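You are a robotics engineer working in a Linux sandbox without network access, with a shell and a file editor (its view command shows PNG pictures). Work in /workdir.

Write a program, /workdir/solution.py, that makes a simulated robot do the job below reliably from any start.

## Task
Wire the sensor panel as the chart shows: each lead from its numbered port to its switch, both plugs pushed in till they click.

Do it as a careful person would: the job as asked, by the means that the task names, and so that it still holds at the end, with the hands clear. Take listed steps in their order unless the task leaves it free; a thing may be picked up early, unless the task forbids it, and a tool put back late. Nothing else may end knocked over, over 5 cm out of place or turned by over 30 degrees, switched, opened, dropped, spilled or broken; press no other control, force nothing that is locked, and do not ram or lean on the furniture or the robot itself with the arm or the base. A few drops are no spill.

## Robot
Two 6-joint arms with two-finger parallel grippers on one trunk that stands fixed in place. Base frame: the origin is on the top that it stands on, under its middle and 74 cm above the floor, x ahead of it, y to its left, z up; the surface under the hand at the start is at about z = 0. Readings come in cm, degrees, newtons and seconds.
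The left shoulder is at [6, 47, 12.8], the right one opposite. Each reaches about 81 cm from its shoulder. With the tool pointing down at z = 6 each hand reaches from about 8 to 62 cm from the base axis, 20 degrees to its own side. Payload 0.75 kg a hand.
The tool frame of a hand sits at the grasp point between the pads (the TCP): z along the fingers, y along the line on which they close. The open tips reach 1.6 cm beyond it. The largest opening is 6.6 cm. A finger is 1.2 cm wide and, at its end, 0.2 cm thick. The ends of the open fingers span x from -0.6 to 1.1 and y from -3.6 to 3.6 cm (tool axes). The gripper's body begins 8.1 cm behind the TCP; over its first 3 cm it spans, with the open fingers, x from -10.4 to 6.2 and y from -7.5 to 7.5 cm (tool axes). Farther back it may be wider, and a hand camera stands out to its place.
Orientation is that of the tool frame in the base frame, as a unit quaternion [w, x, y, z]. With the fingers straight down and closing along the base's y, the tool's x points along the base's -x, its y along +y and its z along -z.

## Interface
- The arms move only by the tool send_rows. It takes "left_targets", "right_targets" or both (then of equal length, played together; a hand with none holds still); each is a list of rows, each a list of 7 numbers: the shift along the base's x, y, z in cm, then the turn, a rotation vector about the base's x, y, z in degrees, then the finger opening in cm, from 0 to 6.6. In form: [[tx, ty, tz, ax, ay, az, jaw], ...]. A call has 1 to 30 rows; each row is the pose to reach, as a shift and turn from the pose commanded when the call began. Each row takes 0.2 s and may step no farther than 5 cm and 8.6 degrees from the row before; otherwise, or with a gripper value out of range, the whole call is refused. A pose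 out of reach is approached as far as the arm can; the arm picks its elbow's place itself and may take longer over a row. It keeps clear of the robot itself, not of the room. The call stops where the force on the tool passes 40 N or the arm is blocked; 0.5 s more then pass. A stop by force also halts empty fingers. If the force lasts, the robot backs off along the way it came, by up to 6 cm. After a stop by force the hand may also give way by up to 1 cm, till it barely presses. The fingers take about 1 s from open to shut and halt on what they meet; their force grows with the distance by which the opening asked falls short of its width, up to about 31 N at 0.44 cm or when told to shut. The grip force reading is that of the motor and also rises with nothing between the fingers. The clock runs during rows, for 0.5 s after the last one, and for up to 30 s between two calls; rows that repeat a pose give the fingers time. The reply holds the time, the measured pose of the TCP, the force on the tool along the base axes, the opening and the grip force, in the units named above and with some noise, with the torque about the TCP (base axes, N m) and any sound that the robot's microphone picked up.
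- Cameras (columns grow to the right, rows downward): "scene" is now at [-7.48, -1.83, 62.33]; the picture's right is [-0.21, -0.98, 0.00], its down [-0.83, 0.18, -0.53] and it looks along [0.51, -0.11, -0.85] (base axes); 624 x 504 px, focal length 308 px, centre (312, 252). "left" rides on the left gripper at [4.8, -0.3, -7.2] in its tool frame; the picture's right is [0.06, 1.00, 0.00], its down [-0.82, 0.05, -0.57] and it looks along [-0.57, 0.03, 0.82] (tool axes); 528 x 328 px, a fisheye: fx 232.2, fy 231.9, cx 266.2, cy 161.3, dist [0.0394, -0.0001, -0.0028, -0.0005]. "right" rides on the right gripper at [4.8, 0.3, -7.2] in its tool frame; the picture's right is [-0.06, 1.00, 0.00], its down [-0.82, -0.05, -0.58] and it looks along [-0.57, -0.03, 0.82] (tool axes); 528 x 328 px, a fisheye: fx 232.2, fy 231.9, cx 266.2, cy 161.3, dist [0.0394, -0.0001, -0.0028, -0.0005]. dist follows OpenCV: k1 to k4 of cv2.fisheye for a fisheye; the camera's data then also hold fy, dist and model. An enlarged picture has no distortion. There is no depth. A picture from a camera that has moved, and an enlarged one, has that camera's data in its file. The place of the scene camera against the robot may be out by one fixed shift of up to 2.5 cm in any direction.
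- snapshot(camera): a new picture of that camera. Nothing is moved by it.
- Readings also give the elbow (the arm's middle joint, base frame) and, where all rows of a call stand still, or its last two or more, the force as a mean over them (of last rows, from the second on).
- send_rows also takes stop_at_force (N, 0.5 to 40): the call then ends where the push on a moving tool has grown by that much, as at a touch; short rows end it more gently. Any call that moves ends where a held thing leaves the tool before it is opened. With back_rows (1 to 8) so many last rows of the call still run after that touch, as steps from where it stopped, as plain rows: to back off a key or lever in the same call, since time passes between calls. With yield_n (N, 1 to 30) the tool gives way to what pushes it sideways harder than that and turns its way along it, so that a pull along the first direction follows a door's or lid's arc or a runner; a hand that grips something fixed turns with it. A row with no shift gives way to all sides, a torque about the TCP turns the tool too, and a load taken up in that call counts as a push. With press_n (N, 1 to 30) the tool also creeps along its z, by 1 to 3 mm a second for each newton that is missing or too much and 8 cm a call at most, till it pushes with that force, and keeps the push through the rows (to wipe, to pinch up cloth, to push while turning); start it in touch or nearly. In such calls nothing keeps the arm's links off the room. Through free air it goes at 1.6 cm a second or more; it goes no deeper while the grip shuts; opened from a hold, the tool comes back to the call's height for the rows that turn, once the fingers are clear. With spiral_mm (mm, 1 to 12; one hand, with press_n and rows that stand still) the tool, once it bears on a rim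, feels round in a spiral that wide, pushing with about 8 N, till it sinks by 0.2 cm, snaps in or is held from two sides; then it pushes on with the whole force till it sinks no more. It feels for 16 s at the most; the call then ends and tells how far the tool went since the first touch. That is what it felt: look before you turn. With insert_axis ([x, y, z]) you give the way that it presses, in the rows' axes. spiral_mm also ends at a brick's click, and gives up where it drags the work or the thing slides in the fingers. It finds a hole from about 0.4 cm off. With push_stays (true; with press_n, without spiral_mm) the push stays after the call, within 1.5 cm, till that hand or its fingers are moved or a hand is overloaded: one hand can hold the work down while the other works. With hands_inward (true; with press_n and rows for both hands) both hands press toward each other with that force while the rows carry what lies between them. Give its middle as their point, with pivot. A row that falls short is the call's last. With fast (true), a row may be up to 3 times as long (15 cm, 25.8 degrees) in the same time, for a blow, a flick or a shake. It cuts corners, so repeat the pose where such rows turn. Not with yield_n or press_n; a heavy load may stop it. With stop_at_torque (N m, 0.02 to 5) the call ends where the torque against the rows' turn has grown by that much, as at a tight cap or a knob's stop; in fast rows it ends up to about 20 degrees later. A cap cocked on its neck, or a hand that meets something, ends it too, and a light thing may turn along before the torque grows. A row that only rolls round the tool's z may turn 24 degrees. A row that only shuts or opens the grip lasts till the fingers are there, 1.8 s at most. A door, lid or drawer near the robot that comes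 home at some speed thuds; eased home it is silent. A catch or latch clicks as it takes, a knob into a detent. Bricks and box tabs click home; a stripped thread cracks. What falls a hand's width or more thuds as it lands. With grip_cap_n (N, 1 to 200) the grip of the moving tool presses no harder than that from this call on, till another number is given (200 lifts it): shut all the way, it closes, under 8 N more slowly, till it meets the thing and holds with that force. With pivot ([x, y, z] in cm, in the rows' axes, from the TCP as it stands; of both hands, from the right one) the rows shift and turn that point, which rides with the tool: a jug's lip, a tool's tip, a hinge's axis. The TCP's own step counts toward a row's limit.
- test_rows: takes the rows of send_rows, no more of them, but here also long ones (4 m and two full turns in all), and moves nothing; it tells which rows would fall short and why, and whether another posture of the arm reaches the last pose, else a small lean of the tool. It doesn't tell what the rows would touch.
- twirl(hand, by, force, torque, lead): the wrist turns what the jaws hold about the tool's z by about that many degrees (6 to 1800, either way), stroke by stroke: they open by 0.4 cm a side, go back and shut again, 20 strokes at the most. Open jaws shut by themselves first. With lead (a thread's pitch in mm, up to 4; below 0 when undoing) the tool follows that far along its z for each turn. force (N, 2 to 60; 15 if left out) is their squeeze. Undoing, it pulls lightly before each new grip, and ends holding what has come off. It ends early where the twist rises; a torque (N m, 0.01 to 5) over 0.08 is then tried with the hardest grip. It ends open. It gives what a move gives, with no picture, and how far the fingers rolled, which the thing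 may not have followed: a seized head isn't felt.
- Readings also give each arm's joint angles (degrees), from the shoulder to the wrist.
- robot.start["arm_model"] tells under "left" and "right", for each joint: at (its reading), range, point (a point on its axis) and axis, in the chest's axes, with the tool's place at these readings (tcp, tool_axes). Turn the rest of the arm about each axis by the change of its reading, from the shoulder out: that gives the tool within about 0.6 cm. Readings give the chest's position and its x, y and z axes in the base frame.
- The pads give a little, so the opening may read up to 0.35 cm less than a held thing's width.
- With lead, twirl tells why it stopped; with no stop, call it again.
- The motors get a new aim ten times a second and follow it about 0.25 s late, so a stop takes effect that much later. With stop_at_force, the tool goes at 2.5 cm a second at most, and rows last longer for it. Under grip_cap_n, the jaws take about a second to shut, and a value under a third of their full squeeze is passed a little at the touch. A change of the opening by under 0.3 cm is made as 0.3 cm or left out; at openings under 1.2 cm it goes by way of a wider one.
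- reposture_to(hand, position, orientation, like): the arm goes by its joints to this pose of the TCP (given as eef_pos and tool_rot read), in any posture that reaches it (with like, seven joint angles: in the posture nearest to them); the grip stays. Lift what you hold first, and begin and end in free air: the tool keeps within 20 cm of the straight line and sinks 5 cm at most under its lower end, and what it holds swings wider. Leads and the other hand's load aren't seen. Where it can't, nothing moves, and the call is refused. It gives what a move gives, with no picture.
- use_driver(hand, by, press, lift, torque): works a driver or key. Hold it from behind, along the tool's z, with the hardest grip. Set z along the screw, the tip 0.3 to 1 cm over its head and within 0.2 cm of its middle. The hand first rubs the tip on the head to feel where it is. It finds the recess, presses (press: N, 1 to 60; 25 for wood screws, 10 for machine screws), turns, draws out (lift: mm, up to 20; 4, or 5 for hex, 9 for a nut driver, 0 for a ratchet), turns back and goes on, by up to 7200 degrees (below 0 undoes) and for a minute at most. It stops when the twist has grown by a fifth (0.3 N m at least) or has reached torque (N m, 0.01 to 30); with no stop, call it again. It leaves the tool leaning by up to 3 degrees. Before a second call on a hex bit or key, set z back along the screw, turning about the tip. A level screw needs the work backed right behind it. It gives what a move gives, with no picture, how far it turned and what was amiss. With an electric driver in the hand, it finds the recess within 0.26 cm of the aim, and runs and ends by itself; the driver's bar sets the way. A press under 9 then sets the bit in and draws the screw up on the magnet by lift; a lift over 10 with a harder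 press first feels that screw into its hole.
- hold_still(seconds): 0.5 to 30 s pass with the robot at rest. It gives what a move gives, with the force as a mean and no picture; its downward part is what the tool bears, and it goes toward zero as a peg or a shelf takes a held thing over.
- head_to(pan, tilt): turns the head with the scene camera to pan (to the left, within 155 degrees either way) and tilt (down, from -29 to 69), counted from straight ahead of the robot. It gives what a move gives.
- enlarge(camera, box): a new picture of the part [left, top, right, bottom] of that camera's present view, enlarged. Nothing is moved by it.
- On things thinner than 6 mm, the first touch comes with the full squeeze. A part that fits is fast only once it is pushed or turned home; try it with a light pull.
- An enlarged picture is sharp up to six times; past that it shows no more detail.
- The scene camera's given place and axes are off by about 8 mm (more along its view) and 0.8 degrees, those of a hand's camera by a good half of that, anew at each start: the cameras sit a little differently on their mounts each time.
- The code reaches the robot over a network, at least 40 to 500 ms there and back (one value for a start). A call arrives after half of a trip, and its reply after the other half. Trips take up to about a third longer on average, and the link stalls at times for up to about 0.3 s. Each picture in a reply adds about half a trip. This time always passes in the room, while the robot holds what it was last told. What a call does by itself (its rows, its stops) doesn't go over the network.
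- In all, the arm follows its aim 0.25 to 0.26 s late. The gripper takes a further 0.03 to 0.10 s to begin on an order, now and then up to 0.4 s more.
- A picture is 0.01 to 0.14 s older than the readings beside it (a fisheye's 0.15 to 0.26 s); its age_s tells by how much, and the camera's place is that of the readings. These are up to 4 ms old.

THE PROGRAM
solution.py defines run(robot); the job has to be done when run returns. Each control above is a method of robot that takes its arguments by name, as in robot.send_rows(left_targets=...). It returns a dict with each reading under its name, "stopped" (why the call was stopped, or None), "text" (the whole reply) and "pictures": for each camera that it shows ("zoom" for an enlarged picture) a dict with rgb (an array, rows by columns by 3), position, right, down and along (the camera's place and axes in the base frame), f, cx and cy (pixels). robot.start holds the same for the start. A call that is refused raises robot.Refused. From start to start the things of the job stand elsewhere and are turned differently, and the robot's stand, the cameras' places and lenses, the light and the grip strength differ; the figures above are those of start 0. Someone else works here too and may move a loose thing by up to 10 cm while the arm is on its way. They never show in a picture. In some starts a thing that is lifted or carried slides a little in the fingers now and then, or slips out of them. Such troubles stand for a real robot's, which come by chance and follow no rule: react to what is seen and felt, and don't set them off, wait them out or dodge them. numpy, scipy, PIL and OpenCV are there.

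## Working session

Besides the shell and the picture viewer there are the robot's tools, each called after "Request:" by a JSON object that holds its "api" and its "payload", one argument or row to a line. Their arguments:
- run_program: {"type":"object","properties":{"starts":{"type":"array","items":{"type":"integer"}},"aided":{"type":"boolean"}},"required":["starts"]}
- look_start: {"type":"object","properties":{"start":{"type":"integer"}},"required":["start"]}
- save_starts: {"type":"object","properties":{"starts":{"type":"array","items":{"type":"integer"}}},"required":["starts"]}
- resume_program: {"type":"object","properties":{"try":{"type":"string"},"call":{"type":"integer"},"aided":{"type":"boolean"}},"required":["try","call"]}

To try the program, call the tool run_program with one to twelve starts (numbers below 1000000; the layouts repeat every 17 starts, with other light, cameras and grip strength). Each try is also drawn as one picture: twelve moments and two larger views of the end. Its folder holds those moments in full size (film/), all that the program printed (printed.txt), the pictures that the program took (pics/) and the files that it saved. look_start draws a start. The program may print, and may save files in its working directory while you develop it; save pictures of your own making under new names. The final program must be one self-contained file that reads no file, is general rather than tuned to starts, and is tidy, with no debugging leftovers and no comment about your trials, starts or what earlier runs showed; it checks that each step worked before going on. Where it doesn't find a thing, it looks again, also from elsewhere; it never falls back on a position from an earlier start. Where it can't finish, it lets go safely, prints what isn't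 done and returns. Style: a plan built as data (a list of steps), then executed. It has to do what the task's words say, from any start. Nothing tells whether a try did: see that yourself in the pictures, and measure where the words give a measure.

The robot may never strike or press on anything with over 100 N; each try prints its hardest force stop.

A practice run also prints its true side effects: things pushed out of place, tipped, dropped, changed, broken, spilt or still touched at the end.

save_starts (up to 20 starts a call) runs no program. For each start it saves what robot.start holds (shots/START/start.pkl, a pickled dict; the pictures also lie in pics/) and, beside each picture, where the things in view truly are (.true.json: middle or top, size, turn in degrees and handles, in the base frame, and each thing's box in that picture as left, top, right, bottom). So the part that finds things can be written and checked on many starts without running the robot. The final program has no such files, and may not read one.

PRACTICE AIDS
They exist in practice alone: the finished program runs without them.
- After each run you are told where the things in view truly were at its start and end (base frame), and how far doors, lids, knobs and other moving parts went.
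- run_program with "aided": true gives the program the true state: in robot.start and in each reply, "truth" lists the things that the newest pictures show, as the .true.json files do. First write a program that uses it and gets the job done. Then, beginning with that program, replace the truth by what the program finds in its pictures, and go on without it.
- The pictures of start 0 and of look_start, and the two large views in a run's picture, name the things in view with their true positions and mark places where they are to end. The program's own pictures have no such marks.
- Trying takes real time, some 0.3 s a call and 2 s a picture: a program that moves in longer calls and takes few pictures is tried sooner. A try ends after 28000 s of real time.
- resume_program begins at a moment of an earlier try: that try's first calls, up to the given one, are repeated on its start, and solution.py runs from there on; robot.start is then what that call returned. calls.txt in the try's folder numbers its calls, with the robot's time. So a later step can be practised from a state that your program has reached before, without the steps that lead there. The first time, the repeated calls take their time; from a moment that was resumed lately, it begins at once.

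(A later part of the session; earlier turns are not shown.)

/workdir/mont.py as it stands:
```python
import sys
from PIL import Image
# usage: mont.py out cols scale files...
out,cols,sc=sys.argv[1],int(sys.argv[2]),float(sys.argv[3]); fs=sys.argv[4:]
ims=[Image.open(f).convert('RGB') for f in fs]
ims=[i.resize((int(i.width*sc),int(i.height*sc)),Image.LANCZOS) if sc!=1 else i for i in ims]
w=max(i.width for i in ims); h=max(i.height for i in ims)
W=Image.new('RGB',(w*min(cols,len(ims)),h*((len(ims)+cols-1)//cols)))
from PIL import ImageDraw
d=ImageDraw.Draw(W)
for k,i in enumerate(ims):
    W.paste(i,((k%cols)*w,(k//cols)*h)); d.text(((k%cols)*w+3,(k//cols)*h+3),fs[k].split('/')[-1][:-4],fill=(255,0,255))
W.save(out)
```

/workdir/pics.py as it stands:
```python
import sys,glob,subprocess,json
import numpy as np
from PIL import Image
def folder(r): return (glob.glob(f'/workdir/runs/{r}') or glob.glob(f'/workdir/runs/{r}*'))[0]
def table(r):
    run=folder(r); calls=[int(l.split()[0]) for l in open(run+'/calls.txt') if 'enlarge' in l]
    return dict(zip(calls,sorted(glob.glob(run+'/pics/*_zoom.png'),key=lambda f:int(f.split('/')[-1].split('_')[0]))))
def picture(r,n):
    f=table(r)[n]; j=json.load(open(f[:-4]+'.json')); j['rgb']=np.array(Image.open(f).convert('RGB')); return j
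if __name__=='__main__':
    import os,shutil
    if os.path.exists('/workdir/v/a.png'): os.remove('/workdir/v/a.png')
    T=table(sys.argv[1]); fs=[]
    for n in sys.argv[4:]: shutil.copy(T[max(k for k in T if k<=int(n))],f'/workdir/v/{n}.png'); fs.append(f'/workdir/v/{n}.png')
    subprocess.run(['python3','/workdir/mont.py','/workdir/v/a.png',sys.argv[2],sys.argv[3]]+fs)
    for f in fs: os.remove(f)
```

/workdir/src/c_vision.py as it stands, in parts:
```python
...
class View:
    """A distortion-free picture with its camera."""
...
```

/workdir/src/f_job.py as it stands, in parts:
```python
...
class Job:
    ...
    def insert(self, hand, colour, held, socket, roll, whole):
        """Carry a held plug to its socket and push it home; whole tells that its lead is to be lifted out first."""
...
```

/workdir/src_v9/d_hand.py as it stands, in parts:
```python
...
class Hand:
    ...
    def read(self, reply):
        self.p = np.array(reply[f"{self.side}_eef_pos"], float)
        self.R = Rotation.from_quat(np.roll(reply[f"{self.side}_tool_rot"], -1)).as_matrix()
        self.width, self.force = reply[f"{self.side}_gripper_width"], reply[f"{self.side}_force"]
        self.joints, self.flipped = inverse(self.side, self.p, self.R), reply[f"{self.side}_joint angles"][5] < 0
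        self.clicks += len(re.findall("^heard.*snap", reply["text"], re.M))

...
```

```bash
cd /workdir && cat src/e_grasp.py; cat src/d_hand.py
```

```text
# ---------------------------------------------------------------- choosing poses

LEAN, TRAVEL_HEIGHT, HANG_HEIGHT, BITE = 28, 12.0, 53.0, 0.85
CORD, LEAD_SPAN, HANGING = 0.35, 44.0, 16.0  # A lead's radius, its reach, and how much of it hangs from a socket.
REAR = 1.5  # A loose lead that reaches back beyond this x may get brushed off the bench.
SPRING = 6.0  # How far a bent cord may push its plug on when that is let go.
DETOUR, FAIR = 9.0, 6.5  # Costs: of passing a lead to the other hand, and of the worst grasp that is tried without a tug.


@dataclass
class Grasp:
    """A way to take a plug or a cord: the tool is turned from its heading by skew, leans along it and rolls about it."""
    hand: Hand
    skew: float
    lean: float
    roll: float
    plug: Plug = None
    radius: float = RADIUS
    cost: float = 0.0

    def opening(self, narrow=False):
        """The opening with which the fingers come down; in a socket a plug has close neighbours."""
        skew, play = np.radians(abs(self.skew)), 0.7 if narrow or self.plug.origin[2] > 3 else 1.3
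        return 2 * self.radius / np.cos(skew) + 1.3 * np.tan(skew) + play

    def pose(self, plug, along=GRIP):
        """The pose at which the pads close on the plug with the fingertips down on the top."""
        R = tool(heading_of(plug.axis) + self.skew, self.lean + np.clip(pitch_of(plug.axis), -28, 10), self.roll)
        lowest = (box_corners([-0.52, -0.85, 1.6], [0.5, 0.85, 1.6]) @ R[2]).min()
        return plug.at(along) - R @ [0.3, 0, (lowest + BITE) / R[2, 2]], R


def awkwardness(skew, lean, roll):
    return (skew / 16) ** 2 + ((lean - LEAN) / 10) ** 2 + (roll / 9) ** 2


WAYS = sorted([*product((0, -10, 10, -20, 20, -32, 32, -45, 45), (LEAN, 22, 35, 12, 42, 0), (0, -8, 8, -15, 15)),
               *product((-20, 20, -32, 32), (35, 42), (-22, 22)), *product((0, -20, 20), (-12, -24), (0,))],
              key=lambda way: awkwardness(*way))


def lifted(panel, p, height):
    """A place at this height over p, drawn back if the panel is close."""
    return np.r_[p[:2], height] - np.clip(9 - panel.gap(p), 0, 3) * panel.normal


def approach(panel, p, R, distance):
    """A place on the way down to a grasp; close to the panel the hand comes aslant."""
    return p + distance * unit(UP - R[2, 1] * R[:, 1]) - np.clip(4.5 - panel.gap(p), 0, max(distance - 1.8, 0)) * panel.normal


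def grasp_room(panel, p, R, opening):
    """The least room that the gripper has at a grasp and on its way down to it."""
    stages = [(0, opening)] + [(1.8, opening), (2.8, max(opening, 4.0))] * int(panel.gap(p) < 7)
    return min(panel.clearance(gripper_points(approach(panel, p, R, distance), R, jaw)) for distance, jaw in stages)


def pose_cost(panel, side, p, R, opening, shift=0.0):
    """What speaks against working at this pose; infinite where the arm can't get there or the gripper has no room."""
    q = inverse(side, p, R)
    behind_mast = p[0] < 13 and p[1] * np.sign(SHOULDERS[side][1]) < -7
    if leeway(q) < 1 or behind_mast:
        return np.inf
    above = inverse(side, lifted(panel, p - shift, TRAVEL_HEIGHT) + shift, R)
    room = grasp_room(panel, p - shift, R, opening)
    if leeway(above) < -3 or abs(above[5] - q[5]) > 90 or room < 0.5:
        return np.inf
    return 3 * max(2.2 - room, 0) ** 2 + (max(8 - leeway(q), 0) / 5) ** 2 + max(2 - p[0], 0)


def grasps(panel, hand, plug, shift=0.0, radius=RADIUS):
    """The grasps of a lying plug or piece of cord by this hand, the least awkward first."""
    found = []
    for way in WAYS:
        found.sort(key=lambda grasp: grasp.cost)
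        while found and found[0].cost <= awkwardness(*way):
            yield found.pop(0)
        grasp = Grasp(hand, *way, plug, radius)
        grasp.cost = awkwardness(*way) + pose_cost(panel, hand.side, *grasp.pose(plug), grasp.opening(), shift)
        if grasp.cost < np.inf:
            found.append(grasp)
    yield from sorted(found, key=lambda grasp: grasp.cost)


def square_cost(panel, hand, plug):
    """What speaks against taking a plug squarely, even if it comes to lie a little turned."""
    return sum(pose_cost(panel, hand.side, *Grasp(hand, skew, LEAN, 0).pose(plug), 3.0) for skew in (0, -15, 15))


def grasp_cost(panel, hand, plug):
    """What speaks against taking a plug that may come to lie about here, by the best of a few grasps."""
    ways = [Grasp(hand, *way) for way in WAYS[:30:3]]
    costs = sorted(awkwardness(way.skew, way.lean, way.roll) + pose_cost(panel, hand.side, *way.pose(plug), 3.0)
                   for way in ways)
    return np.minimum(costs[:4], 15).mean() + max(26 - length((plug.origin - SHOULDERS[hand.side])[:2]), 0)


def pose_for(held, target, roll=0.0):
    """The tool's pose that brings a held plug to the target."""
    R = tool(heading_of(target.axis), LEAN)
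    R = turn(roll * target.axis) @ aligning(R @ held.axis, target.axis) @ R
    return target.origin - R @ held.origin, R


def usual_hold(grasp, along=GRIP):
    """How a plug lies in the hand once the pads have closed on it and squared it."""
    plug = Plug(np.zeros(3), level(0))
    p, R = Grasp(grasp.hand, 0, grasp.lean, grasp.roll).pose(plug, along)
    return Plug(-p @ R, plug.axis @ R)


def well_held(held):
    """Whether a plug sits in the fingers so that it can be pushed, and the socket seen past it."""
    grip = held.at((0.3 - held.origin[0]) / min(held.axis[0], -0.1))
    return (17 < pitch_of(held.axis) < 39 and abs(held.axis[1]) < 0.15
            and grip[2] < 1.6 and -2.3 < (grip - held.origin) @ held.axis < -0.2)


def best_entry(panel, hand, socket, held=None):
    """Cost and roll of the best way for this hand to push a plug into a socket."""
    held = held or usual_hold(Grasp(hand, 0, LEAN, 0))
    ways = []
    for roll in (0, -8, 8, -16, 16, -24, 24):
        p, R = pose_for(held, panel.seated(socket), roll)
        room = panel.clearance(gripper_points(p, R, 2.0))
        reach = min(leeway(inverse(hand.side, p + step, R))
                    for step in (0 * UP, (TRAVEL_HEIGHT - p[2]) * UP - 7 * panel.normal))
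        cost = (roll / 10) ** 2 + (max(10 - reach, 0) / 4) ** 2 + 3 * max(1 - room, 0) ** 2
        ways.append((cost if reach > 1 and room > 0.3 else np.inf, roll))
    return min(ways)


def crowding(litter, plug):
    """What speaks against taking or laying a plug here, for the other leads that lie close."""
    points = plug.at(np.array([-3.0, -2, -1, 0, 1]))[:, :2]
    distance = np.linalg.norm(points[:, None] - litter, axis=-1).min(1, initial=9)
    return float(np.sum([0.4, 1, 1, 1, 0.4] * np.clip(2.4 - distance, 0, None) ** 2) / 2)


def best_hold(view, colour, plug, grasp):
    """The place along the plug and the opening at which the fingers keep best clear of other leads."""
    others = view.other_colours(colour)
    forward_, left = level(heading_of(plug.axis) + grasp.skew), level(heading_of(plug.axis) + grasp.skew + 90)
    ways = []
    for along, narrow in product((GRIP, GRIP + 0.5, GRIP - 0.5), (False, True)):
        reach = grasp.opening(narrow) / 2 + 0.4
        a, b = np.meshgrid(np.linspace(-1, 0.7, 10), np.r_[np.arange(0.75, reach, 0.1), -np.arange(0.75, reach, 0.1)])
        points = plug.at(along) + a[..., None] * forward_ + b[..., None] * left - 0.3 * UP
        area = sample(others, view.pixel(points)).sum() * 0.019
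        ways.append((area + 0.08 * abs(along - GRIP) + 0.06 * narrow, along, grasp.opening(narrow)))
    note("   hold", np.array(min(ways)))
    return min(ways)[1:]


def cheapest(ways, work_out):
    """The best of ways given as (cost, *details), as (cost, result); work_out(*details) adds a cost and a result."""
    best = np.inf, None
    for cost, *details in sorted(ways, key=lambda way: way[0]):
        if cost >= best[0]:
            break
        further, result = work_out(*details)
        if cost + further < best[0]:
            best = cost + further, result
    return best


def in_the_way(litter, start, goal, room=1.3):
    """Whether any of these points lies close to the straight way along the top from start to goal."""
    way, points = (goal - start)[:2], litter - start[:2]
    nearest = np.outer(np.clip(points @ way / (way @ way + 1e-9), 0, 1), way)
    return bool(np.any(np.linalg.norm(points - nearest, axis=1) < room))


def lying(middle, heading):
    """A plug that lies level with its middle over this place."""
    return Plug(np.r_[middle[:2], RADIUS] - GRIP * level(heading), level(heading))


def trace(points, start):
    """How far along a cord each of its points lies from the given place; it may be hidden for a short way, or by the mast."""
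    apart, by_mast = cdist(points, points), np.linalg.norm(points, axis=1) < 8
    part = connected_components(apart < 1.3)[1]
    bridged = ((apart < 6) | (by_mast[:, None] & by_mast)) & (part[:, None] != part)
    steps = np.where(apart < 1.3, apart, 1.5 * apart * bridged)
    return dijkstra(steps, indices=np.argmin(np.linalg.norm(points - start[:2], axis=1)))


def cord_at(points, arc, place):
    """The piece of a traced cord at a place along it, as a plug that points on along the cord; None where it is hidden."""
    behind, here, ahead = (points[np.abs(arc - place - k) < 0.8] for k in (-1.5, 0, 1.5))
    if any(len(part) < 2 or length(np.ptp(part, axis=0)) > 3 for part in (behind, here, ahead)):
        return None
    return lying(here.mean(0), heading_of(ahead.mean(0) - behind.mean(0)))


def cord_points(view, colour, allowed):
    """Where a colour covers the top, specks aside, as points on a grid."""
    labels = ndimage.label(view.mask(colour, 0.09), np.ones((3, 3)))[0]
    points = view.hit(np.argwhere((labels > 0) & (np.bincount(labels.ravel())[labels] > 15))[:, ::-1], 0.4 * UP)
    return np.unique(np.round(points[allowed(points), :2] / 0.4), axis=0) * 0.4


def find_cord(view, colour, piece, reach):
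    """A piece of cord, shifted sideways to where a hand's camera sees it."""
    mask = view.mask(colour) & (view.hsv[..., 2] > 0.25 * (colour in WOODY))
    points = view.hit(np.argwhere(depth_in(mask) > 0.1 * view.scale(piece.at(GRIP)))[:, ::-1], RADIUS * UP) - piece.at(GRIP)
    left = across(piece.axis)[0]
    aside = points[np.abs(points @ piece.axis) < 1] @ left
    if not np.any(np.abs(aside) < reach):
        raise Trouble(f"the {colour} cord isn't where it was")
    nearest = aside[np.argmin(np.abs(aside))]
    return Plug(piece.origin + aside[np.abs(aside - nearest) < 1].mean() * left, piece.axis)
# ---------------------------------------------------------------- one hand

BAND = np.array([0.5, 1.8, 1.1, 0.5, 0.6, 0.5])  # How far each joint's aim can move before friction lets it follow.
STIFFNESS = np.array([1.1, 2.5, 4.1, 0.45, 1.25, 0.18])  # N m for each degree that a joint lags.
MOST_SAG = np.array([2, 3, 3, 6, 4, 6])


class Hand:
    """An arm with soft joints: each rests at its aim, less its sag and the slack of its friction."""

    def __init__(self, robot, side):
        self.robot, self.side, self.clicks = robot, side, 0
        self.read(robot.start)
        self.aim, self.jaw = self.joints, min(self.width, WIDE)
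        self.sag, self.slack, self.way = np.zeros(6), np.zeros(6), np.ones(6)
        self.lens = robot.start["pictures"][side]
        view = View(self.lens)
        self.mount, self.camera_axes = (view.position - self.p) @ self.R, self.R.T @ view.axes
        self.gains = view.gains()
        self.camera_shift = np.zeros(3)
        self.panel_shift = np.zeros(3)

    def read(self, reply):
        self.p = np.array(reply[f"{self.side}_eef_pos"], float)
        self.R = Rotation.from_quat(np.roll(reply[f"{self.side}_tool_rot"], -1)).as_matrix()
        self.width, self.force = reply[f"{self.side}_gripper_width"], reply[f"{self.side}_force"]
        self.joints, self.flipped = inverse(self.side, self.p, self.R), reply[f"{self.side}_joint angles"][5] < 0
        self.clicks += len(re.findall("^heard.*snap", reply["text"], re.M))

    def targets(self, aims):
        """Joint aims as the argument of a call; the turn is counted on past half a circle."""
        origin, turned = forward(self.side, self.aim)
        rows, spin = [], np.zeros(3)
        for q in aims:
            p, R = forward(self.side, q)
            short = turn_vector(R @ turned.T)
            spin = short if short @ spin > -90 ** 2 else short - 360 * unit(short)
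            rows.append(np.r_[p - origin, spin, self.jaw].tolist())
        return {f"{self.side}_targets": rows}

    def can_follow(self, path):
        aims = [q + self.sag for q in path[::-(len(path) // 30 + 1)][::-1]]
        return "fall short" not in self.robot.test_rows(**self.targets(aims))["text"]

    def play(self, aims, jaw=None):
        """Send joint aims as rows; a stop is raised as Trouble."""
        self.jaw = self.jaw if jaw is None else jaw
        rows = []
        for last, q in zip([self.aim, *aims], aims):
            (a, Ra), (b, Rb) = forward(self.side, last), forward(self.side, q)
            parts = int(max(length(b - a) / 4.2, length(turn_vector(Rb @ Ra.T)) / 7.5)) + 1
            rows += list(np.linspace(last, q, parts + 1)[1:])
        while rows:
            count = 30 if all(length(row[3:6]) < 170 for row in self.targets(rows[:30])[f"{self.side}_targets"]) else 22
            part, rows = rows[:count], rows[count:]
            reply = self.robot.send_rows(**self.targets(part))
            for q in part:
                self.slack, self.aim = np.clip(self.slack + q - self.aim, -BAND / 2, BAND / 2), q
            self.read(reply)
            if reply["stopped"] or "out of reach" in reply["text"]:
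                self.aim, self.slack = self.joints, np.zeros(6)
                raise Trouble(reply["stopped"] or f"the {self.side} arm fell short")

    def set_jaw(self, jaw):
        self.play([self.aim], jaw)

    def learn_sag(self, share=1.0):
        self.sag = np.clip(self.sag + share * (self.aim - self.slack - self.joints - self.sag), -MOST_SAG, MOST_SAG)

    def follow(self, path, jaw=None):
        """Go along joint rows through free air."""
        self.play([q + self.sag for q in path + path[-1:]], jaw)
        self.learn_sag()

    def sweep(self, path):
        """Go along joint rows with a gentle start and stop, so that what hangs from the hand swings little."""
        path = np.array([self.joints, *path])
        places = (1 - np.cos(np.linspace(0, np.pi, 30)[1:])) / 2 * (len(path) - 1)
        self.follow(list(np.transpose([np.interp(places, range(len(path)), joint) for joint in path.T])))

    def glide(self, p, R, step=1.5, jaw=None):
        """Go straight to a pose."""
        count = int(length(p - self.p) / step) + 1
        spin = turn_vector(R @ self.R.T)
        path = [inverse(self.side, self.p + t * (p - self.p), turn(t * spin) @ self.R)
                for t in np.arange(1, count + 1) / count]
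        if np.abs(np.diff([self.joints] + path, axis=0)).max() > 60 or min(q[4] for q in path) < min(5, self.joints[4] - 1):
            raise Trouble("the wrist would have to turn over")
        going = path[-1] - self.joints
        slack = np.where(np.abs(going) > 0.15, np.sign(going) * BAND / 2, self.slack)
        self.play([q + self.sag + slack for q in path + path[-1:]], jaw)

    def prepare(self, p, R, direction):
        """Have each joint settle from the side on which it will go on along this direction."""
        self.way = np.where(inverse(self.side, p + 0.3 * direction, R) > inverse(self.side, p, R), 1, -1)

    def place(self, p, R, jaw=None, share=0.5):
        """Come to rest exactly at a pose in free air, each joint from its prepared side."""
        goal = inverse(self.side, p, R)
        aim = goal + self.sag + self.way * BAND / 2
        behind = aim - self.way * (BAND + 0.4) * ((goal - self.joints) * self.way < 0.3 + BAND / 2 - self.way * self.slack)
        count = int(np.abs(behind - self.aim).max() / 2.5) + 1
        self.play([*np.linspace(self.aim, behind, count + 1)[1:],
                   *(behind + t * (aim - behind) for t in (0, 0.45, 0.8, 1, 1))], jaw)
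        self.learn_sag(share)
        note("   place", self.p - p, turn_vector(self.R @ R.T), "sag", self.sag)

    def unflip(self, p, R):
        """Go to a pose high in free air, and bring a wrist that has bent over backward round again."""
        orientation, like = np.roll(Rotation.from_matrix(R).as_quat(), 1), np.insert(inverse(self.side, p, R), 2, 0)
        self.read(self.robot.reposture_to(hand=self.side, position=p.tolist(),
                                          orientation=orientation.tolist(), like=like.tolist()))
        self.aim, self.sag, self.slack = self.joints, np.zeros(6), np.zeros(6)

    def relax(self):
        """Take the push out of the arm."""
        self.play(list(np.linspace(self.aim, self.joints + self.sag, 5)[1:]))

    def look(self, points, margin=12):
        """An enlarged picture from the hand's camera that takes in these points."""
        local = ((np.reshape(points, (-1, 3)) - self.p) @ self.R - self.mount - self.camera_shift) @ self.camera_axes
        angle = np.arccos(unit(local)[:, 2])
        radius = angle * np.polyval([*self.lens["dist"][::-1], 1], angle ** 2)
        uv = unit(local[:, :2]) * radius[:, None] * self.lens["f"] + [self.lens["cx"], self.lens["cy"]]
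        size = np.array(self.lens["rgb"].shape[1::-1])
        half = np.clip(np.ptp(uv, axis=0).max() / 2 + margin, 45, size.min() / 2 - 4)
        middle = np.clip((uv.min(0) + uv.max(0)) / 2, half, size - half)
        reply = self.robot.enlarge(camera=self.side, box=[int(b) for b in np.r_[middle - half, middle + half]])
        return View(reply["pictures"]["zoom"], self.R @ self.camera_shift, self.gains)

    def find_fingers(self):
        """The shift of the camera that the open fingers show, and how well they fit their picture."""
        view = self.look(self.p + box_corners([-0.6, -3.3, -0.4], [0.8, 3.3, 1.6]) @ self.R.T, 25)
        shift, score = fit_fingers(view, self.p, self.R, self.width)
        note("calibrate", self.side, shift, score)
        return self.camera_shift + shift, score

    def touch_down(self, p, R):
        """Go to a pose just over the top, then on down till the fingertips rest on it, even as they shut."""
        def sink(depth):
            self.play([inverse(self.side, p - depth * UP, R) + self.sag + self.slack] * 2)
            note("   touch", depth, self.p[2] - p[2] + depth, self.force[2])
            return self.p[2] - p[2] + depth, self.force[2]

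        self.glide(p, R, 0.5)
        least_lag, least_force = self.p[2] - p[2], self.force[2]
        for depth in np.arange(0.2, 2.1, 0.2):
            lag, force = sink(depth)
            if (lag > min(least_lag + 0.45, 0.8) or force > 22
                    or (lag > least_lag + 0.15 and force > min(least_force + 4, 11))):
                break
            least_lag, least_force = min(lag, least_lag), min(force, least_force)
        if force > 15:
            sink(depth - 0.2)
        elif abs(R[2, 1]) > 0.1:
            lift = max(self.width - 1.5, 0) / 2 * abs(R[2, 1])
            self.set_jaw(1.5)
            sink(depth + lift)

    def in_hand(self, plug):
        return Plug((plug.origin - self.p) @ self.R, plug.axis @ self.R, plug.score)

    def in_room(self, held):
        return Plug(self.p + self.R @ held.origin, self.R @ held.axis, held.score)
```

View /workdir/v/b.png

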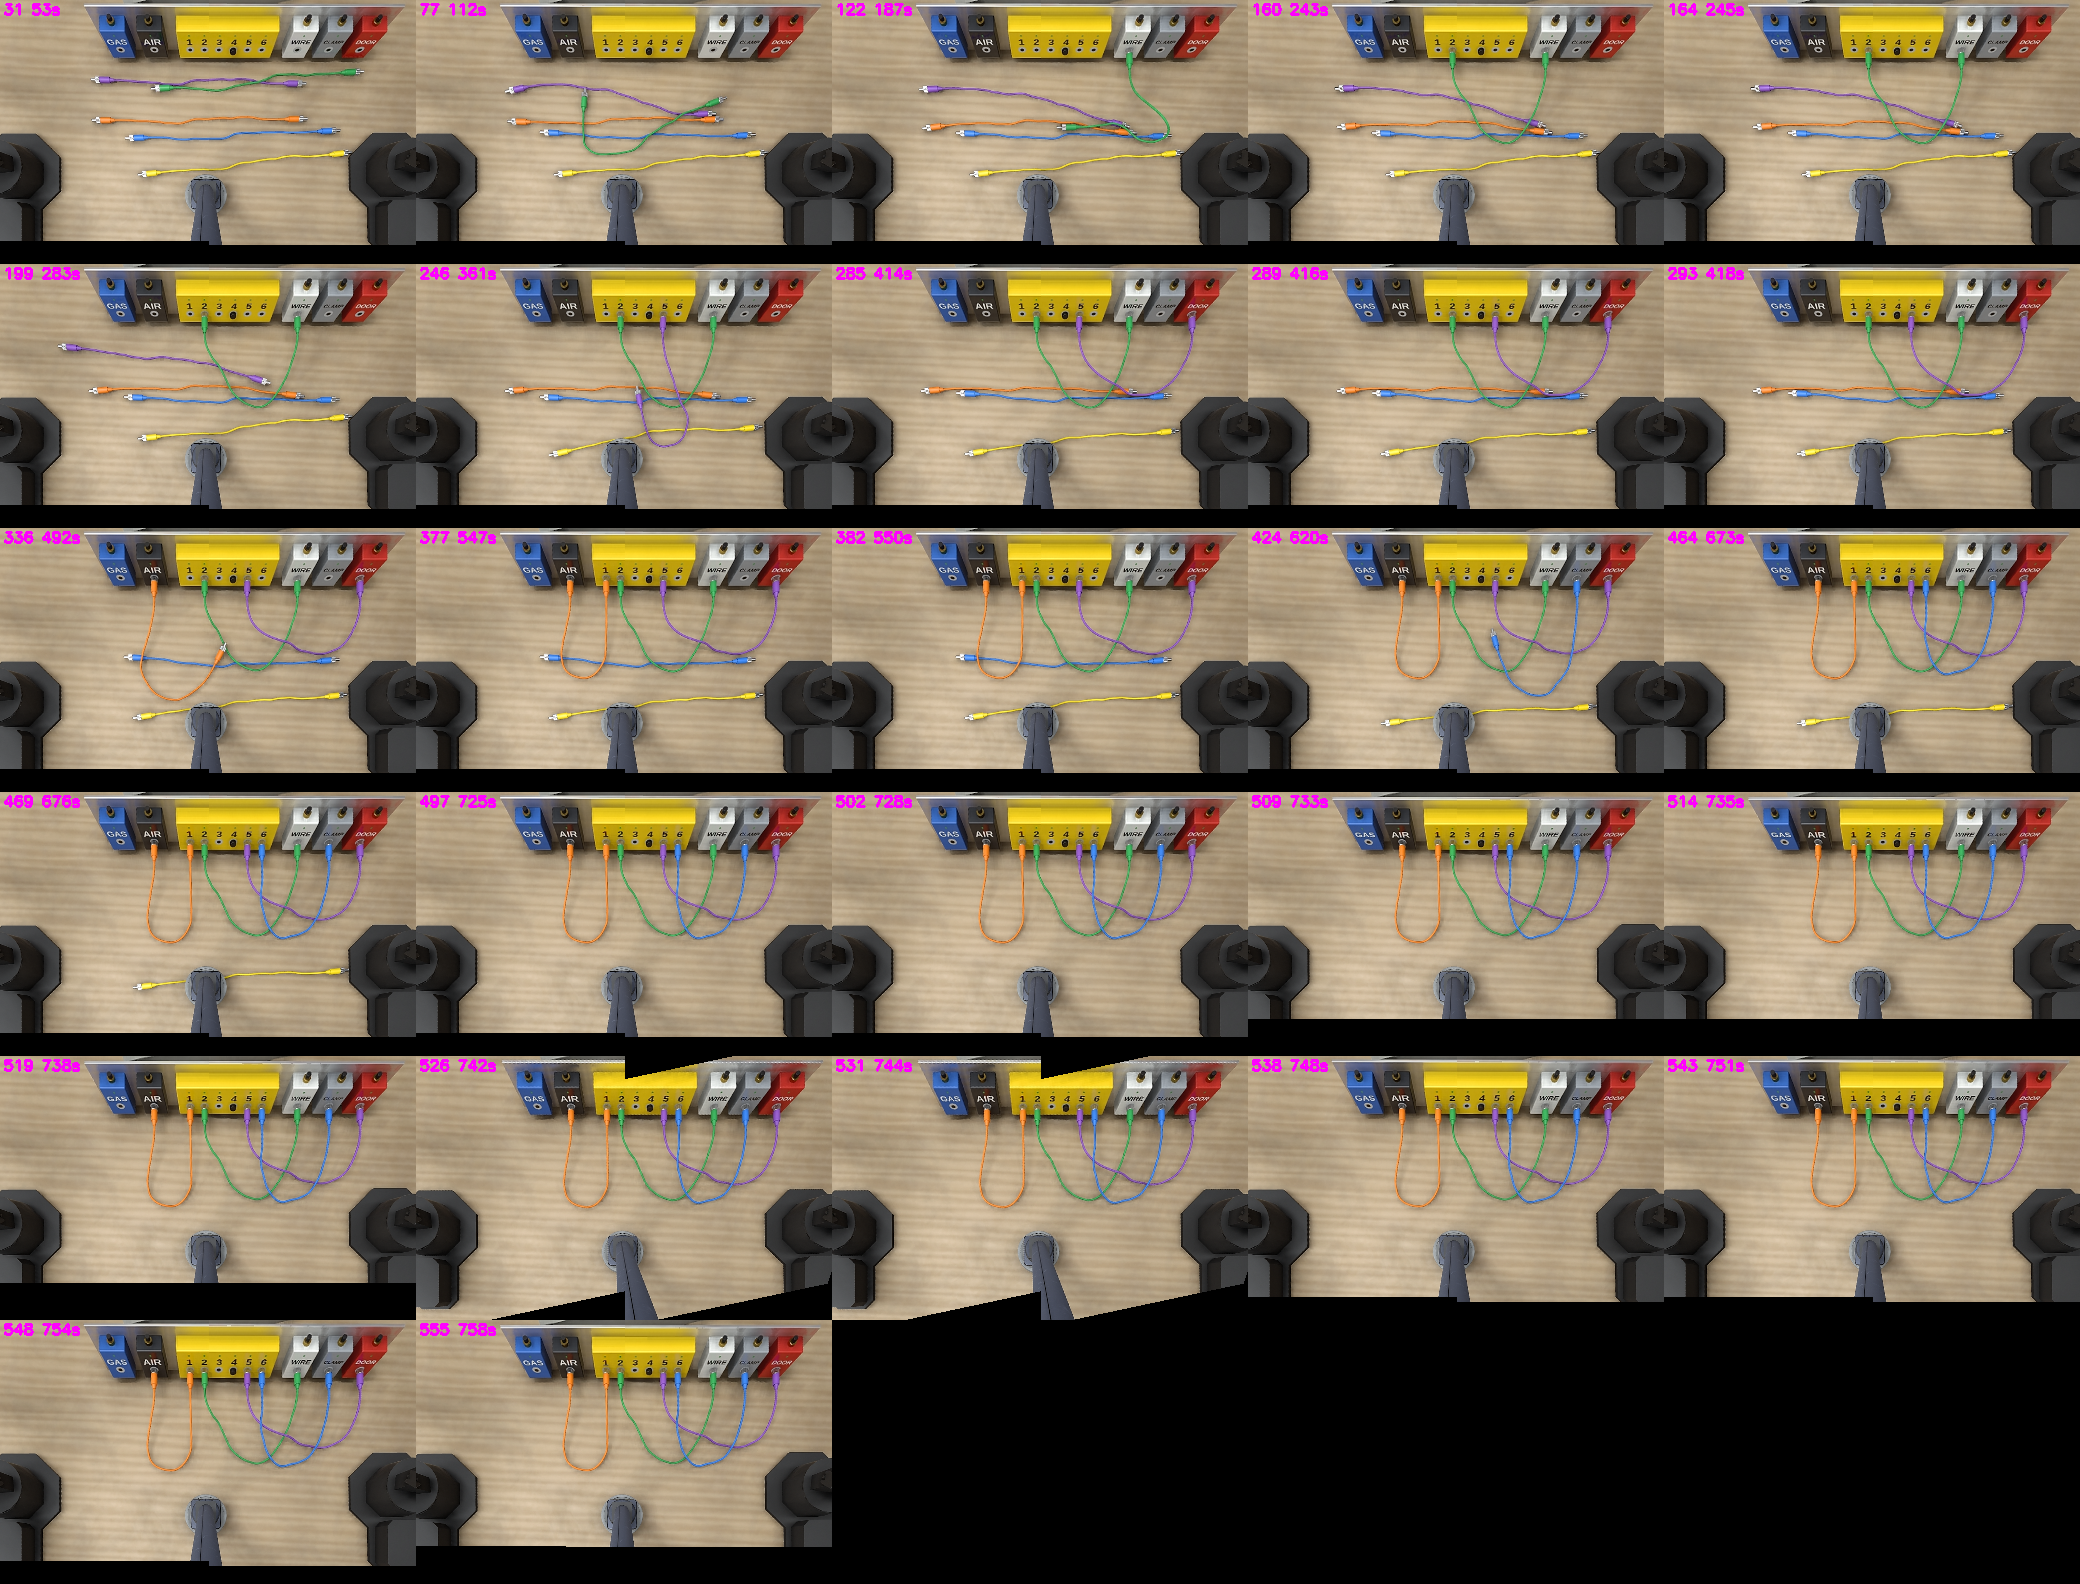

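```bash
cd /workdir && ls dev; cat src/hooks.py; cat src/dev.py; ls -d runs/055*; tail -60 runs/055*/solution.py | cut -c1-200
```

```text
all.py
arm2.py
base.py
cal.py
e1.py
e2.py
e3.py
e4.py
e5.py
e6.py
e7.py
e8.py
ed.py
ends.py
kin.py
offline.py
surveys.py
swing.py
t_c.py
t_col.py
t_cov.py
t_cov2.py
t_f.py
t_f2.py
t_g.py
t_hand.py
t_j.py
t_k.py
t_lab.py
t_land.py
t_lay.py
t_letgo.py
t_light.py
t_m.py
t_over.py
t_p.py
t_p2.py
t_p3.py
t_p4.py
t_pl.py
t_plan.py
t_r.py
t_reseat.py
t_reseat_data.py
t_rt.py
t_rt2.py
t_s.py
t_s2.py
t_seat.py
t_self.py
t_surv.py
t_top.py
t_v.py
t_x.py
t_yel.py
t_z.py
tugstat.py
vis.py
x1.py
x2.py
x3.py
x4.py

# dev hooks
np.set_printoptions(precision=2, suppress=True, linewidth=250)
STATE = dict(n=0, t=0, truth=None)
def note(*a):
    with open('log.txt', 'a') as f: print(f"[{STATE['n']}]", *[round(float(x), 2) if isinstance(x, (float, np.floating)) else x for x in a], file=f)
class Spy:
    def __init__(s, robot): s.r = robot; s.start = robot.start; s.Refused = robot.Refused
    def __getattr__(s, k):
        f = getattr(s.r, k)
        def call(**kw):
            r = f(**kw); STATE['n'] += 1; STATE['t'] = r.get('t', STATE['t']); STATE['truth'] = r.get('truth') or STATE['truth']
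            ex = [l for l in r['text'].split('\n') if 'joints allow' not in l and not l.startswith(('left_', 'right_', 't:', 'chest', 'head ', 'stops so far', 'every row'))]
            if k in ('send_rows', 'test_rows') and ex: note('   **', ex)
            return r
        return call
_run = run
def run(robot):
    import traceback
    try: _run(Spy(robot))
    except Exception: note(traceback.format_exc()); raise
    finally: note('end t', STATE['t'])
import pickle, glob, json
np.set_printoptions(precision=2,suppress=True,linewidth=200)
def draw(view,pts,col=(255,0,255),im=None,k=1):
    if im is None: im=cv2.resize(view.rgb,None,fx=k,fy=k,interpolation=cv2.INTER_CUBIC)
    for p in np.reshape(pts,(-1,2)): cv2.circle(im,tuple(np.round(((p+.5)*k-.5)*8).astype(int).tolist()),10,col,-1,cv2.LINE_AA,3)
    return im
def save(n,im): cv2.imwrite(n,np.ascontiguousarray(im[...,::-1]))
LAST=[]
def note(*a): LAST.append(a)
runs/055_start162


def run(robot):
    job = Job(robot)
    for step in FIRST_STEPS:
        if execute(job, [step]):
            print(f"Nothing is wired: {step[0].__name__} failed.")
            return
    for _ in range(3):
        if job.open_sockets():
            execute(job, wiring_steps(job))
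    recover(job)
    for colour, socket in job.open_sockets():
        print(f"Not done: the {colour} lead isn't in socket {socket + 1} from the left.")
    if not job.open_sockets():
        print("All leads are plugged in as the chart shows.")

SOCKETS=[[33.07903981157065, 25.082380114888462, 5.0], [33.13383505841429, 17.1453994313216, 5.000000000000007], [33.200876591445976, 8.729024216149512, 5.000000000000007], [33.214065914708286, 5.3586
NORMAL=[0.9999742886174424, 0.007170920724717115, 0.0]
SHIFT=[-1.62, 0.31, 0.0]
LABELS=[(False, [[-0.036, -0.034, -0.027, -0.017, -0.005, 0.007, 0.016, 0.022, 0.027, 0.029, 0.029, 0.027, 0.022, 0.015, 0.008, -0.002, -0.012, -0.022, -0.03, -0.036, -0.039, -0.04, -0.04, -0.04, -0.0

def run(robot):
    robot.start.setdefault("pictures", {})
    for s in ("left", "right", "scene"):
        robot.start["pictures"][s] = robot.snapshot(camera=s)["pictures"][s]
    job = Job(robot)
    execute(job, FIRST_STEPS[:1])
    job.first_gaze = 0
    job.wiring = {'orange': (1, 2), 'yellow': (0, 4), 'green': (7, 3), 'blue': (8, 6), 'purple': (9, 5)}
    job.lead = 'yellow'
    job.panel = Panel(np.array(SOCKETS), np.array(NORMAL), [(p, np.array(f, np.float32)) for p, f in LABELS])
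    job.scene_shift = np.array(SHIFT)
    job.panel.plugged = {k: c for c, pair in job.wiring.items() for k in pair}
    job.hands[0].panel_shift, job.hands[1].panel_shift = np.array([0.06, -0.57, 0.14]), np.array([-0.07, 0.57, 0.21])
    job.survey(); job.unseated.add(4); job.first_outs[4] = -0.06
    execute(job, wiring_steps(job))
    print(job.open_sockets())

# dev hooks
np.set_printoptions(precision=2, suppress=True, linewidth=250)
STATE = dict(n=0, t=0, truth=None)
def note(*a):
    with open('log.txt', 'a') as f: print(f"[{STATE['n']}]", *[round(float(x), 2) if isinstance(x, (float, np.floating)) else x for x in a], file=f)
class Spy:
    def __init__(s, robot): s.r = robot; s.start = robot.start; s.Refused = robot.Refused
    def __getattr__(s, k):
        f = getattr(s.r, k)
        def call(**kw):
            r = f(**kw); STATE['n'] += 1; STATE['t'] = r.get('t', STATE['t']); STATE['truth'] = r.get('truth') or STATE['truth']
            ex = [l for l in r['text'].split('\n') if 'joints allow' not in l and not l.startswith(('left_', 'right_', 't:', 'chest', 'head ', 'stops so far', 'every row'))]
            if k in ('send_rows', 'test_rows') and ex: note('   **', ex)
            return r
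        return call
_run = run
def run(robot):
    import traceback
    try: _run(Spy(robot))
    except Exception: note(traceback.format_exc()); raise
    finally: note('end t', STATE['t'])
```

```bash
cd /workdir && python3 pics.py 057_start2020 3 1 478 481 486 && cat runs/057_start2020/printed.txt | head -3
```

```text
plug_in: no free way for the arm
plug_in: no yellow plug is in view
plug_in: no yellow plug is in view
```

View /workdir/v/a.png

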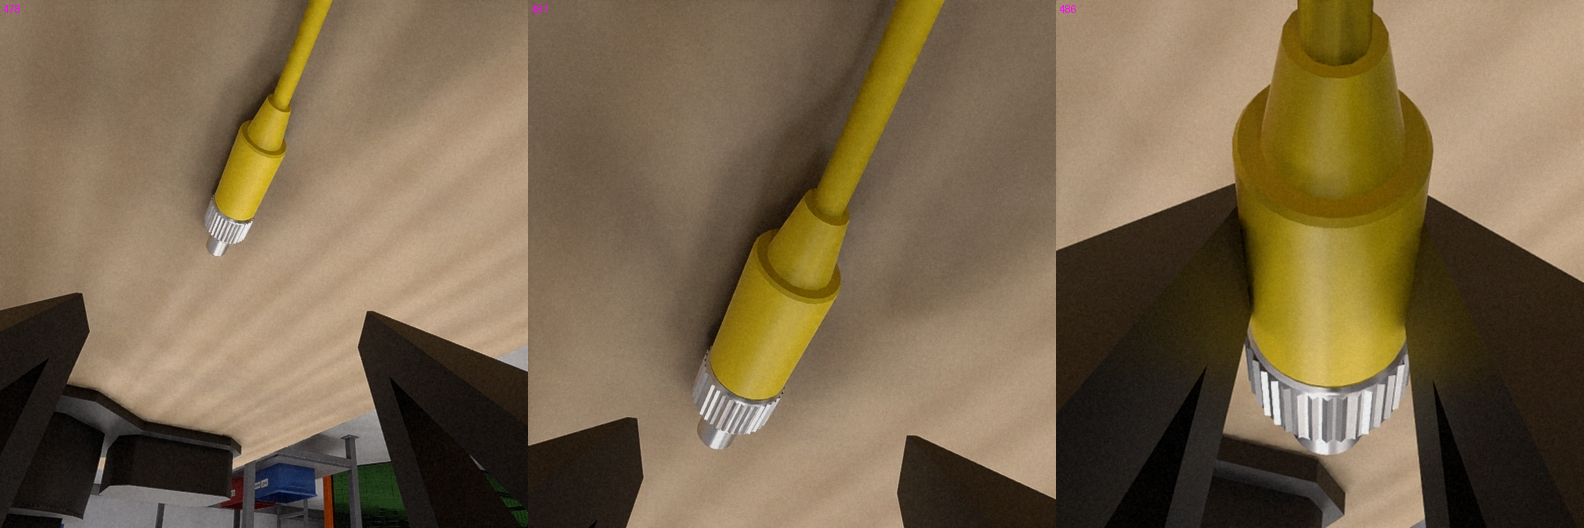

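```bash
cd /workdir && cat src/all.py; cat dev/offline.py | head -60; cat > /tmp/r1.py <<'E'
import sys,json
sys.path.insert(0,'/workdir')
exec(open('/workdir/src/all.py').read())
import pics
def pose_of(r,n,side):
    j=pics.picture(r,n); v=View(j)
    return v
f=pics.table('057_start2020')[486]
print(f); print(json.load(open(f[:-4]+'.json')))
import glob
print(sorted(glob.glob('/workdir/runs/057_start2020/pics/*'))[:8])
E
python3 /tmp/r1.py; cat dev/t_rt2.py | head -50
```

```text
import sys; sys.path.insert(0,'/workdir')
import glob as _g
for _f in sorted(_g.glob('/workdir/src/[a-z]_*.py'))+['/workdir/src/dev.py']: exec(compile(open(_f).read(),_f,'exec'))
exec(open('/workdir/src/all.py').read())
import pics,pickle,re,glob
class FakeRobot:
    class Refused(Exception): pass
    def __init__(s): s.start=pickle.load(open(sorted(glob.glob('/workdir/shots/*/start.pkl'))[0],'rb'))
def offline(run, n, plugged, gaze=0):
    """Job after the survey whose zooms are the first two after call n."""
    log=open(pics.folder(run)+'/log.txt').read()
    m=re.search(r"wiring (\{.*\}) \[(.*)\] (\S+)",log); wiring=eval(m[1]); first=np.array(m[2].split(),float); normal=level(float(m[3]))
    shift=np.array(re.search(r"scene shift \[(.*?)\]",log)[1].split(),float)
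    job=Job(FakeRobot()); job.wiring=wiring
    ys=np.array([0,8,16.5,19.9,23.3,30.1,33.5,42,49.5,57])
    job.panel=Panel(first+shift-np.outer(ys,across(normal)[0]),normal,None); job.panel.plugged=dict(plugged)
    T=pics.table(run); ks=[k for k in sorted(T) if k>n][:2]
    views=[View(pics.picture(run,k),shift) for k in ks]
    job.park=lambda:None; job.turn_head=lambda g:None; job.first_gaze=0; job.zoom=lambda a,b:views.pop(0); job.can_reach=lambda g:True; job.check_seating=lambda measure:None
    job.survey(1)
    return job
BGR=dict(orange=(0,128,255),yellow=(0,200,200),green=(0,160,0),blue=(255,80,0),purple=(200,0,160))
def topmap(job,marks=()):
    im=np.full((330,620,3),255,np.uint8); P=lambda p:(int(310-6*p[1]),int(320-6*p[0]))
    for g in range(-50,51,10):
        cv2.line(im,P((0,g)),P((50,g)),(225,)*3); cv2.line(im,P((g,-50)),P((g,50)),(225,)*3)
    for c,pts in job.cords.items():
        for p in pts: cv2.circle(im,P(p),1,BGR[c],-1)
    for s in job.panel.sockets: cv2.circle(im,P(s),3,(0,0,0),1)
    for m in marks: cv2.drawMarker(im,P(m),(0,0,0),cv2.MARKER_TILTED_CROSS,8)
    return im
from PIL import Image
def first_pic(r,s):
    run=pics.folder(r); j=json.load(open(f'{run}/pics/000_{s}.json')); j['rgb']=np.array(Image.open(f'{run}/pics/000_{s}.png').convert('RGB')); return j
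def true_panel(r):
    log=open(pics.folder(r)+'/log.txt').read(); T=pics.table(r); g=View(first_pic(r,'scene')).gains()
    m=re.search(r"\[(\d+)\] wiring (\{.*\}) \[(.*)\] (\S+)",log); n=int(m[1]); f0=np.array(m[3].split(),float)
    vs=[View(pics.picture(r,k),0,g) for k in (n-2,n-1)]
    found,normal=find_sockets(vs,f0+[0,-25,2]); shift=np.array(re.search(r"scene shift \[(.*?)\]",log)[1].split(),float)
    return Panel(np.array([c for c,_ in found])+shift,normal,None),shift,g
/workdir/runs/057_start2020/pics/534_zoom.png
{'position': [4.26, 7.75, 16.65], 'right': [-0.8503, -0.5257, -0.0223], 'down': [-0.2627, 0.3875, 0.8836], 'along': [-0.4559, 0.7573, -0.4677], 'f': 1141.2, 'cx': 344.6, 'cy': 397.5, 'age_s': 0.245}
['/workdir/runs/057_start2020/pics/000_left.json', '/workdir/runs/057_start2020/pics/000_left.png', '/workdir/runs/057_start2020/pics/000_right.json', '/workdir/runs/057_start2020/pics/000_right.png', '/workdir/runs/057_start2020/pics/000_scene.json', '/workdir/runs/057_start2020/pics/000_scene.png', '/workdir/runs/057_start2020/pics/002_zoom.json', '/workdir/runs/057_start2020/pics/002_zoom.png']
exec(open('/workdir/src/all.py').read())
import time
ys=np.array([0,-8,-16.5,-19.9,-23.3,-30.1,-33.5,-42,-49.5,-57])
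class Hd:
    def __init__(s,side): s.side=side
rng=np.random.default_rng(int(sys.argv[1])); fails=Counter(); n=0; t0=time.time()
while time.time()-t0<150:
    P=Panel(np.c_[np.full(10,rng.choice([33.9,38.9,43.9])+rng.normal()*.5),rng.choice([15,20,25,30,35])+ys,np.full(10,5.)],level(0),[])
    P.plugged={k:1 for k in range(10) if rng.random()<.5}
    h=Hd(rng.choice(['left','right'])); plug=lying([rng.uniform(2,P.sockets[0,0]-2),rng.uniform(-50,50)],rng.uniform(-180,180))
    g=next(grasps(P,h,plug),None)
    if not g: continue
    p,R=g.pose(plug); p=lifted(P,p+rng.normal(size=3)*.7,12); q=inverse(h.side,p,R); n+=1
    home=inverse(h.side,np.array([24,np.sign(SHOULDERS[h.side][1])*49,27]),tool(0,0))
    k=rng.integers(10); c,roll=best_entry(P,h,k)
    tests={'to home':(q,home),'from home':(home,q)}
    if c<9:
        pp,RR=pose_for(usual_hold(Grasp(h,0,LEAN,0)),Plug(P.sockets[k]-(TIP+5)*P.normal,P.normal),roll); e=inverse(h.side,lifted(P,pp,12),RR)
        tests['to socket']=(q,e); tests['socket home']=(e,home)
    for name,(a,b) in tests.items():
        try: route(h.side,a,b,P)
        except Trouble: fails[name]+=1; print(name,h.side,P.sockets[0],p,round(heading_of(plug.axis)),g.skew,g.lean,g.roll,round(g.cost,1),k)
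print(n,fails)
```

```bash
cd /workdir && grep -l "no free way" runs/*/printed.txt | tail -30; echo; for f in $(grep -l "no free way" runs/04[5-9]*/log.txt runs/05*/log.txt 2>/dev/null); do echo $f; grep -B4 "no free way" $f | grep -Ev "place|down" | cut -c1-170; done
```

```text
runs/017_start0/printed.txt
runs/026_start14/printed.txt
runs/026_start5/printed.txt
runs/056_start2003/printed.txt
runs/057_start2020/printed.txt
```

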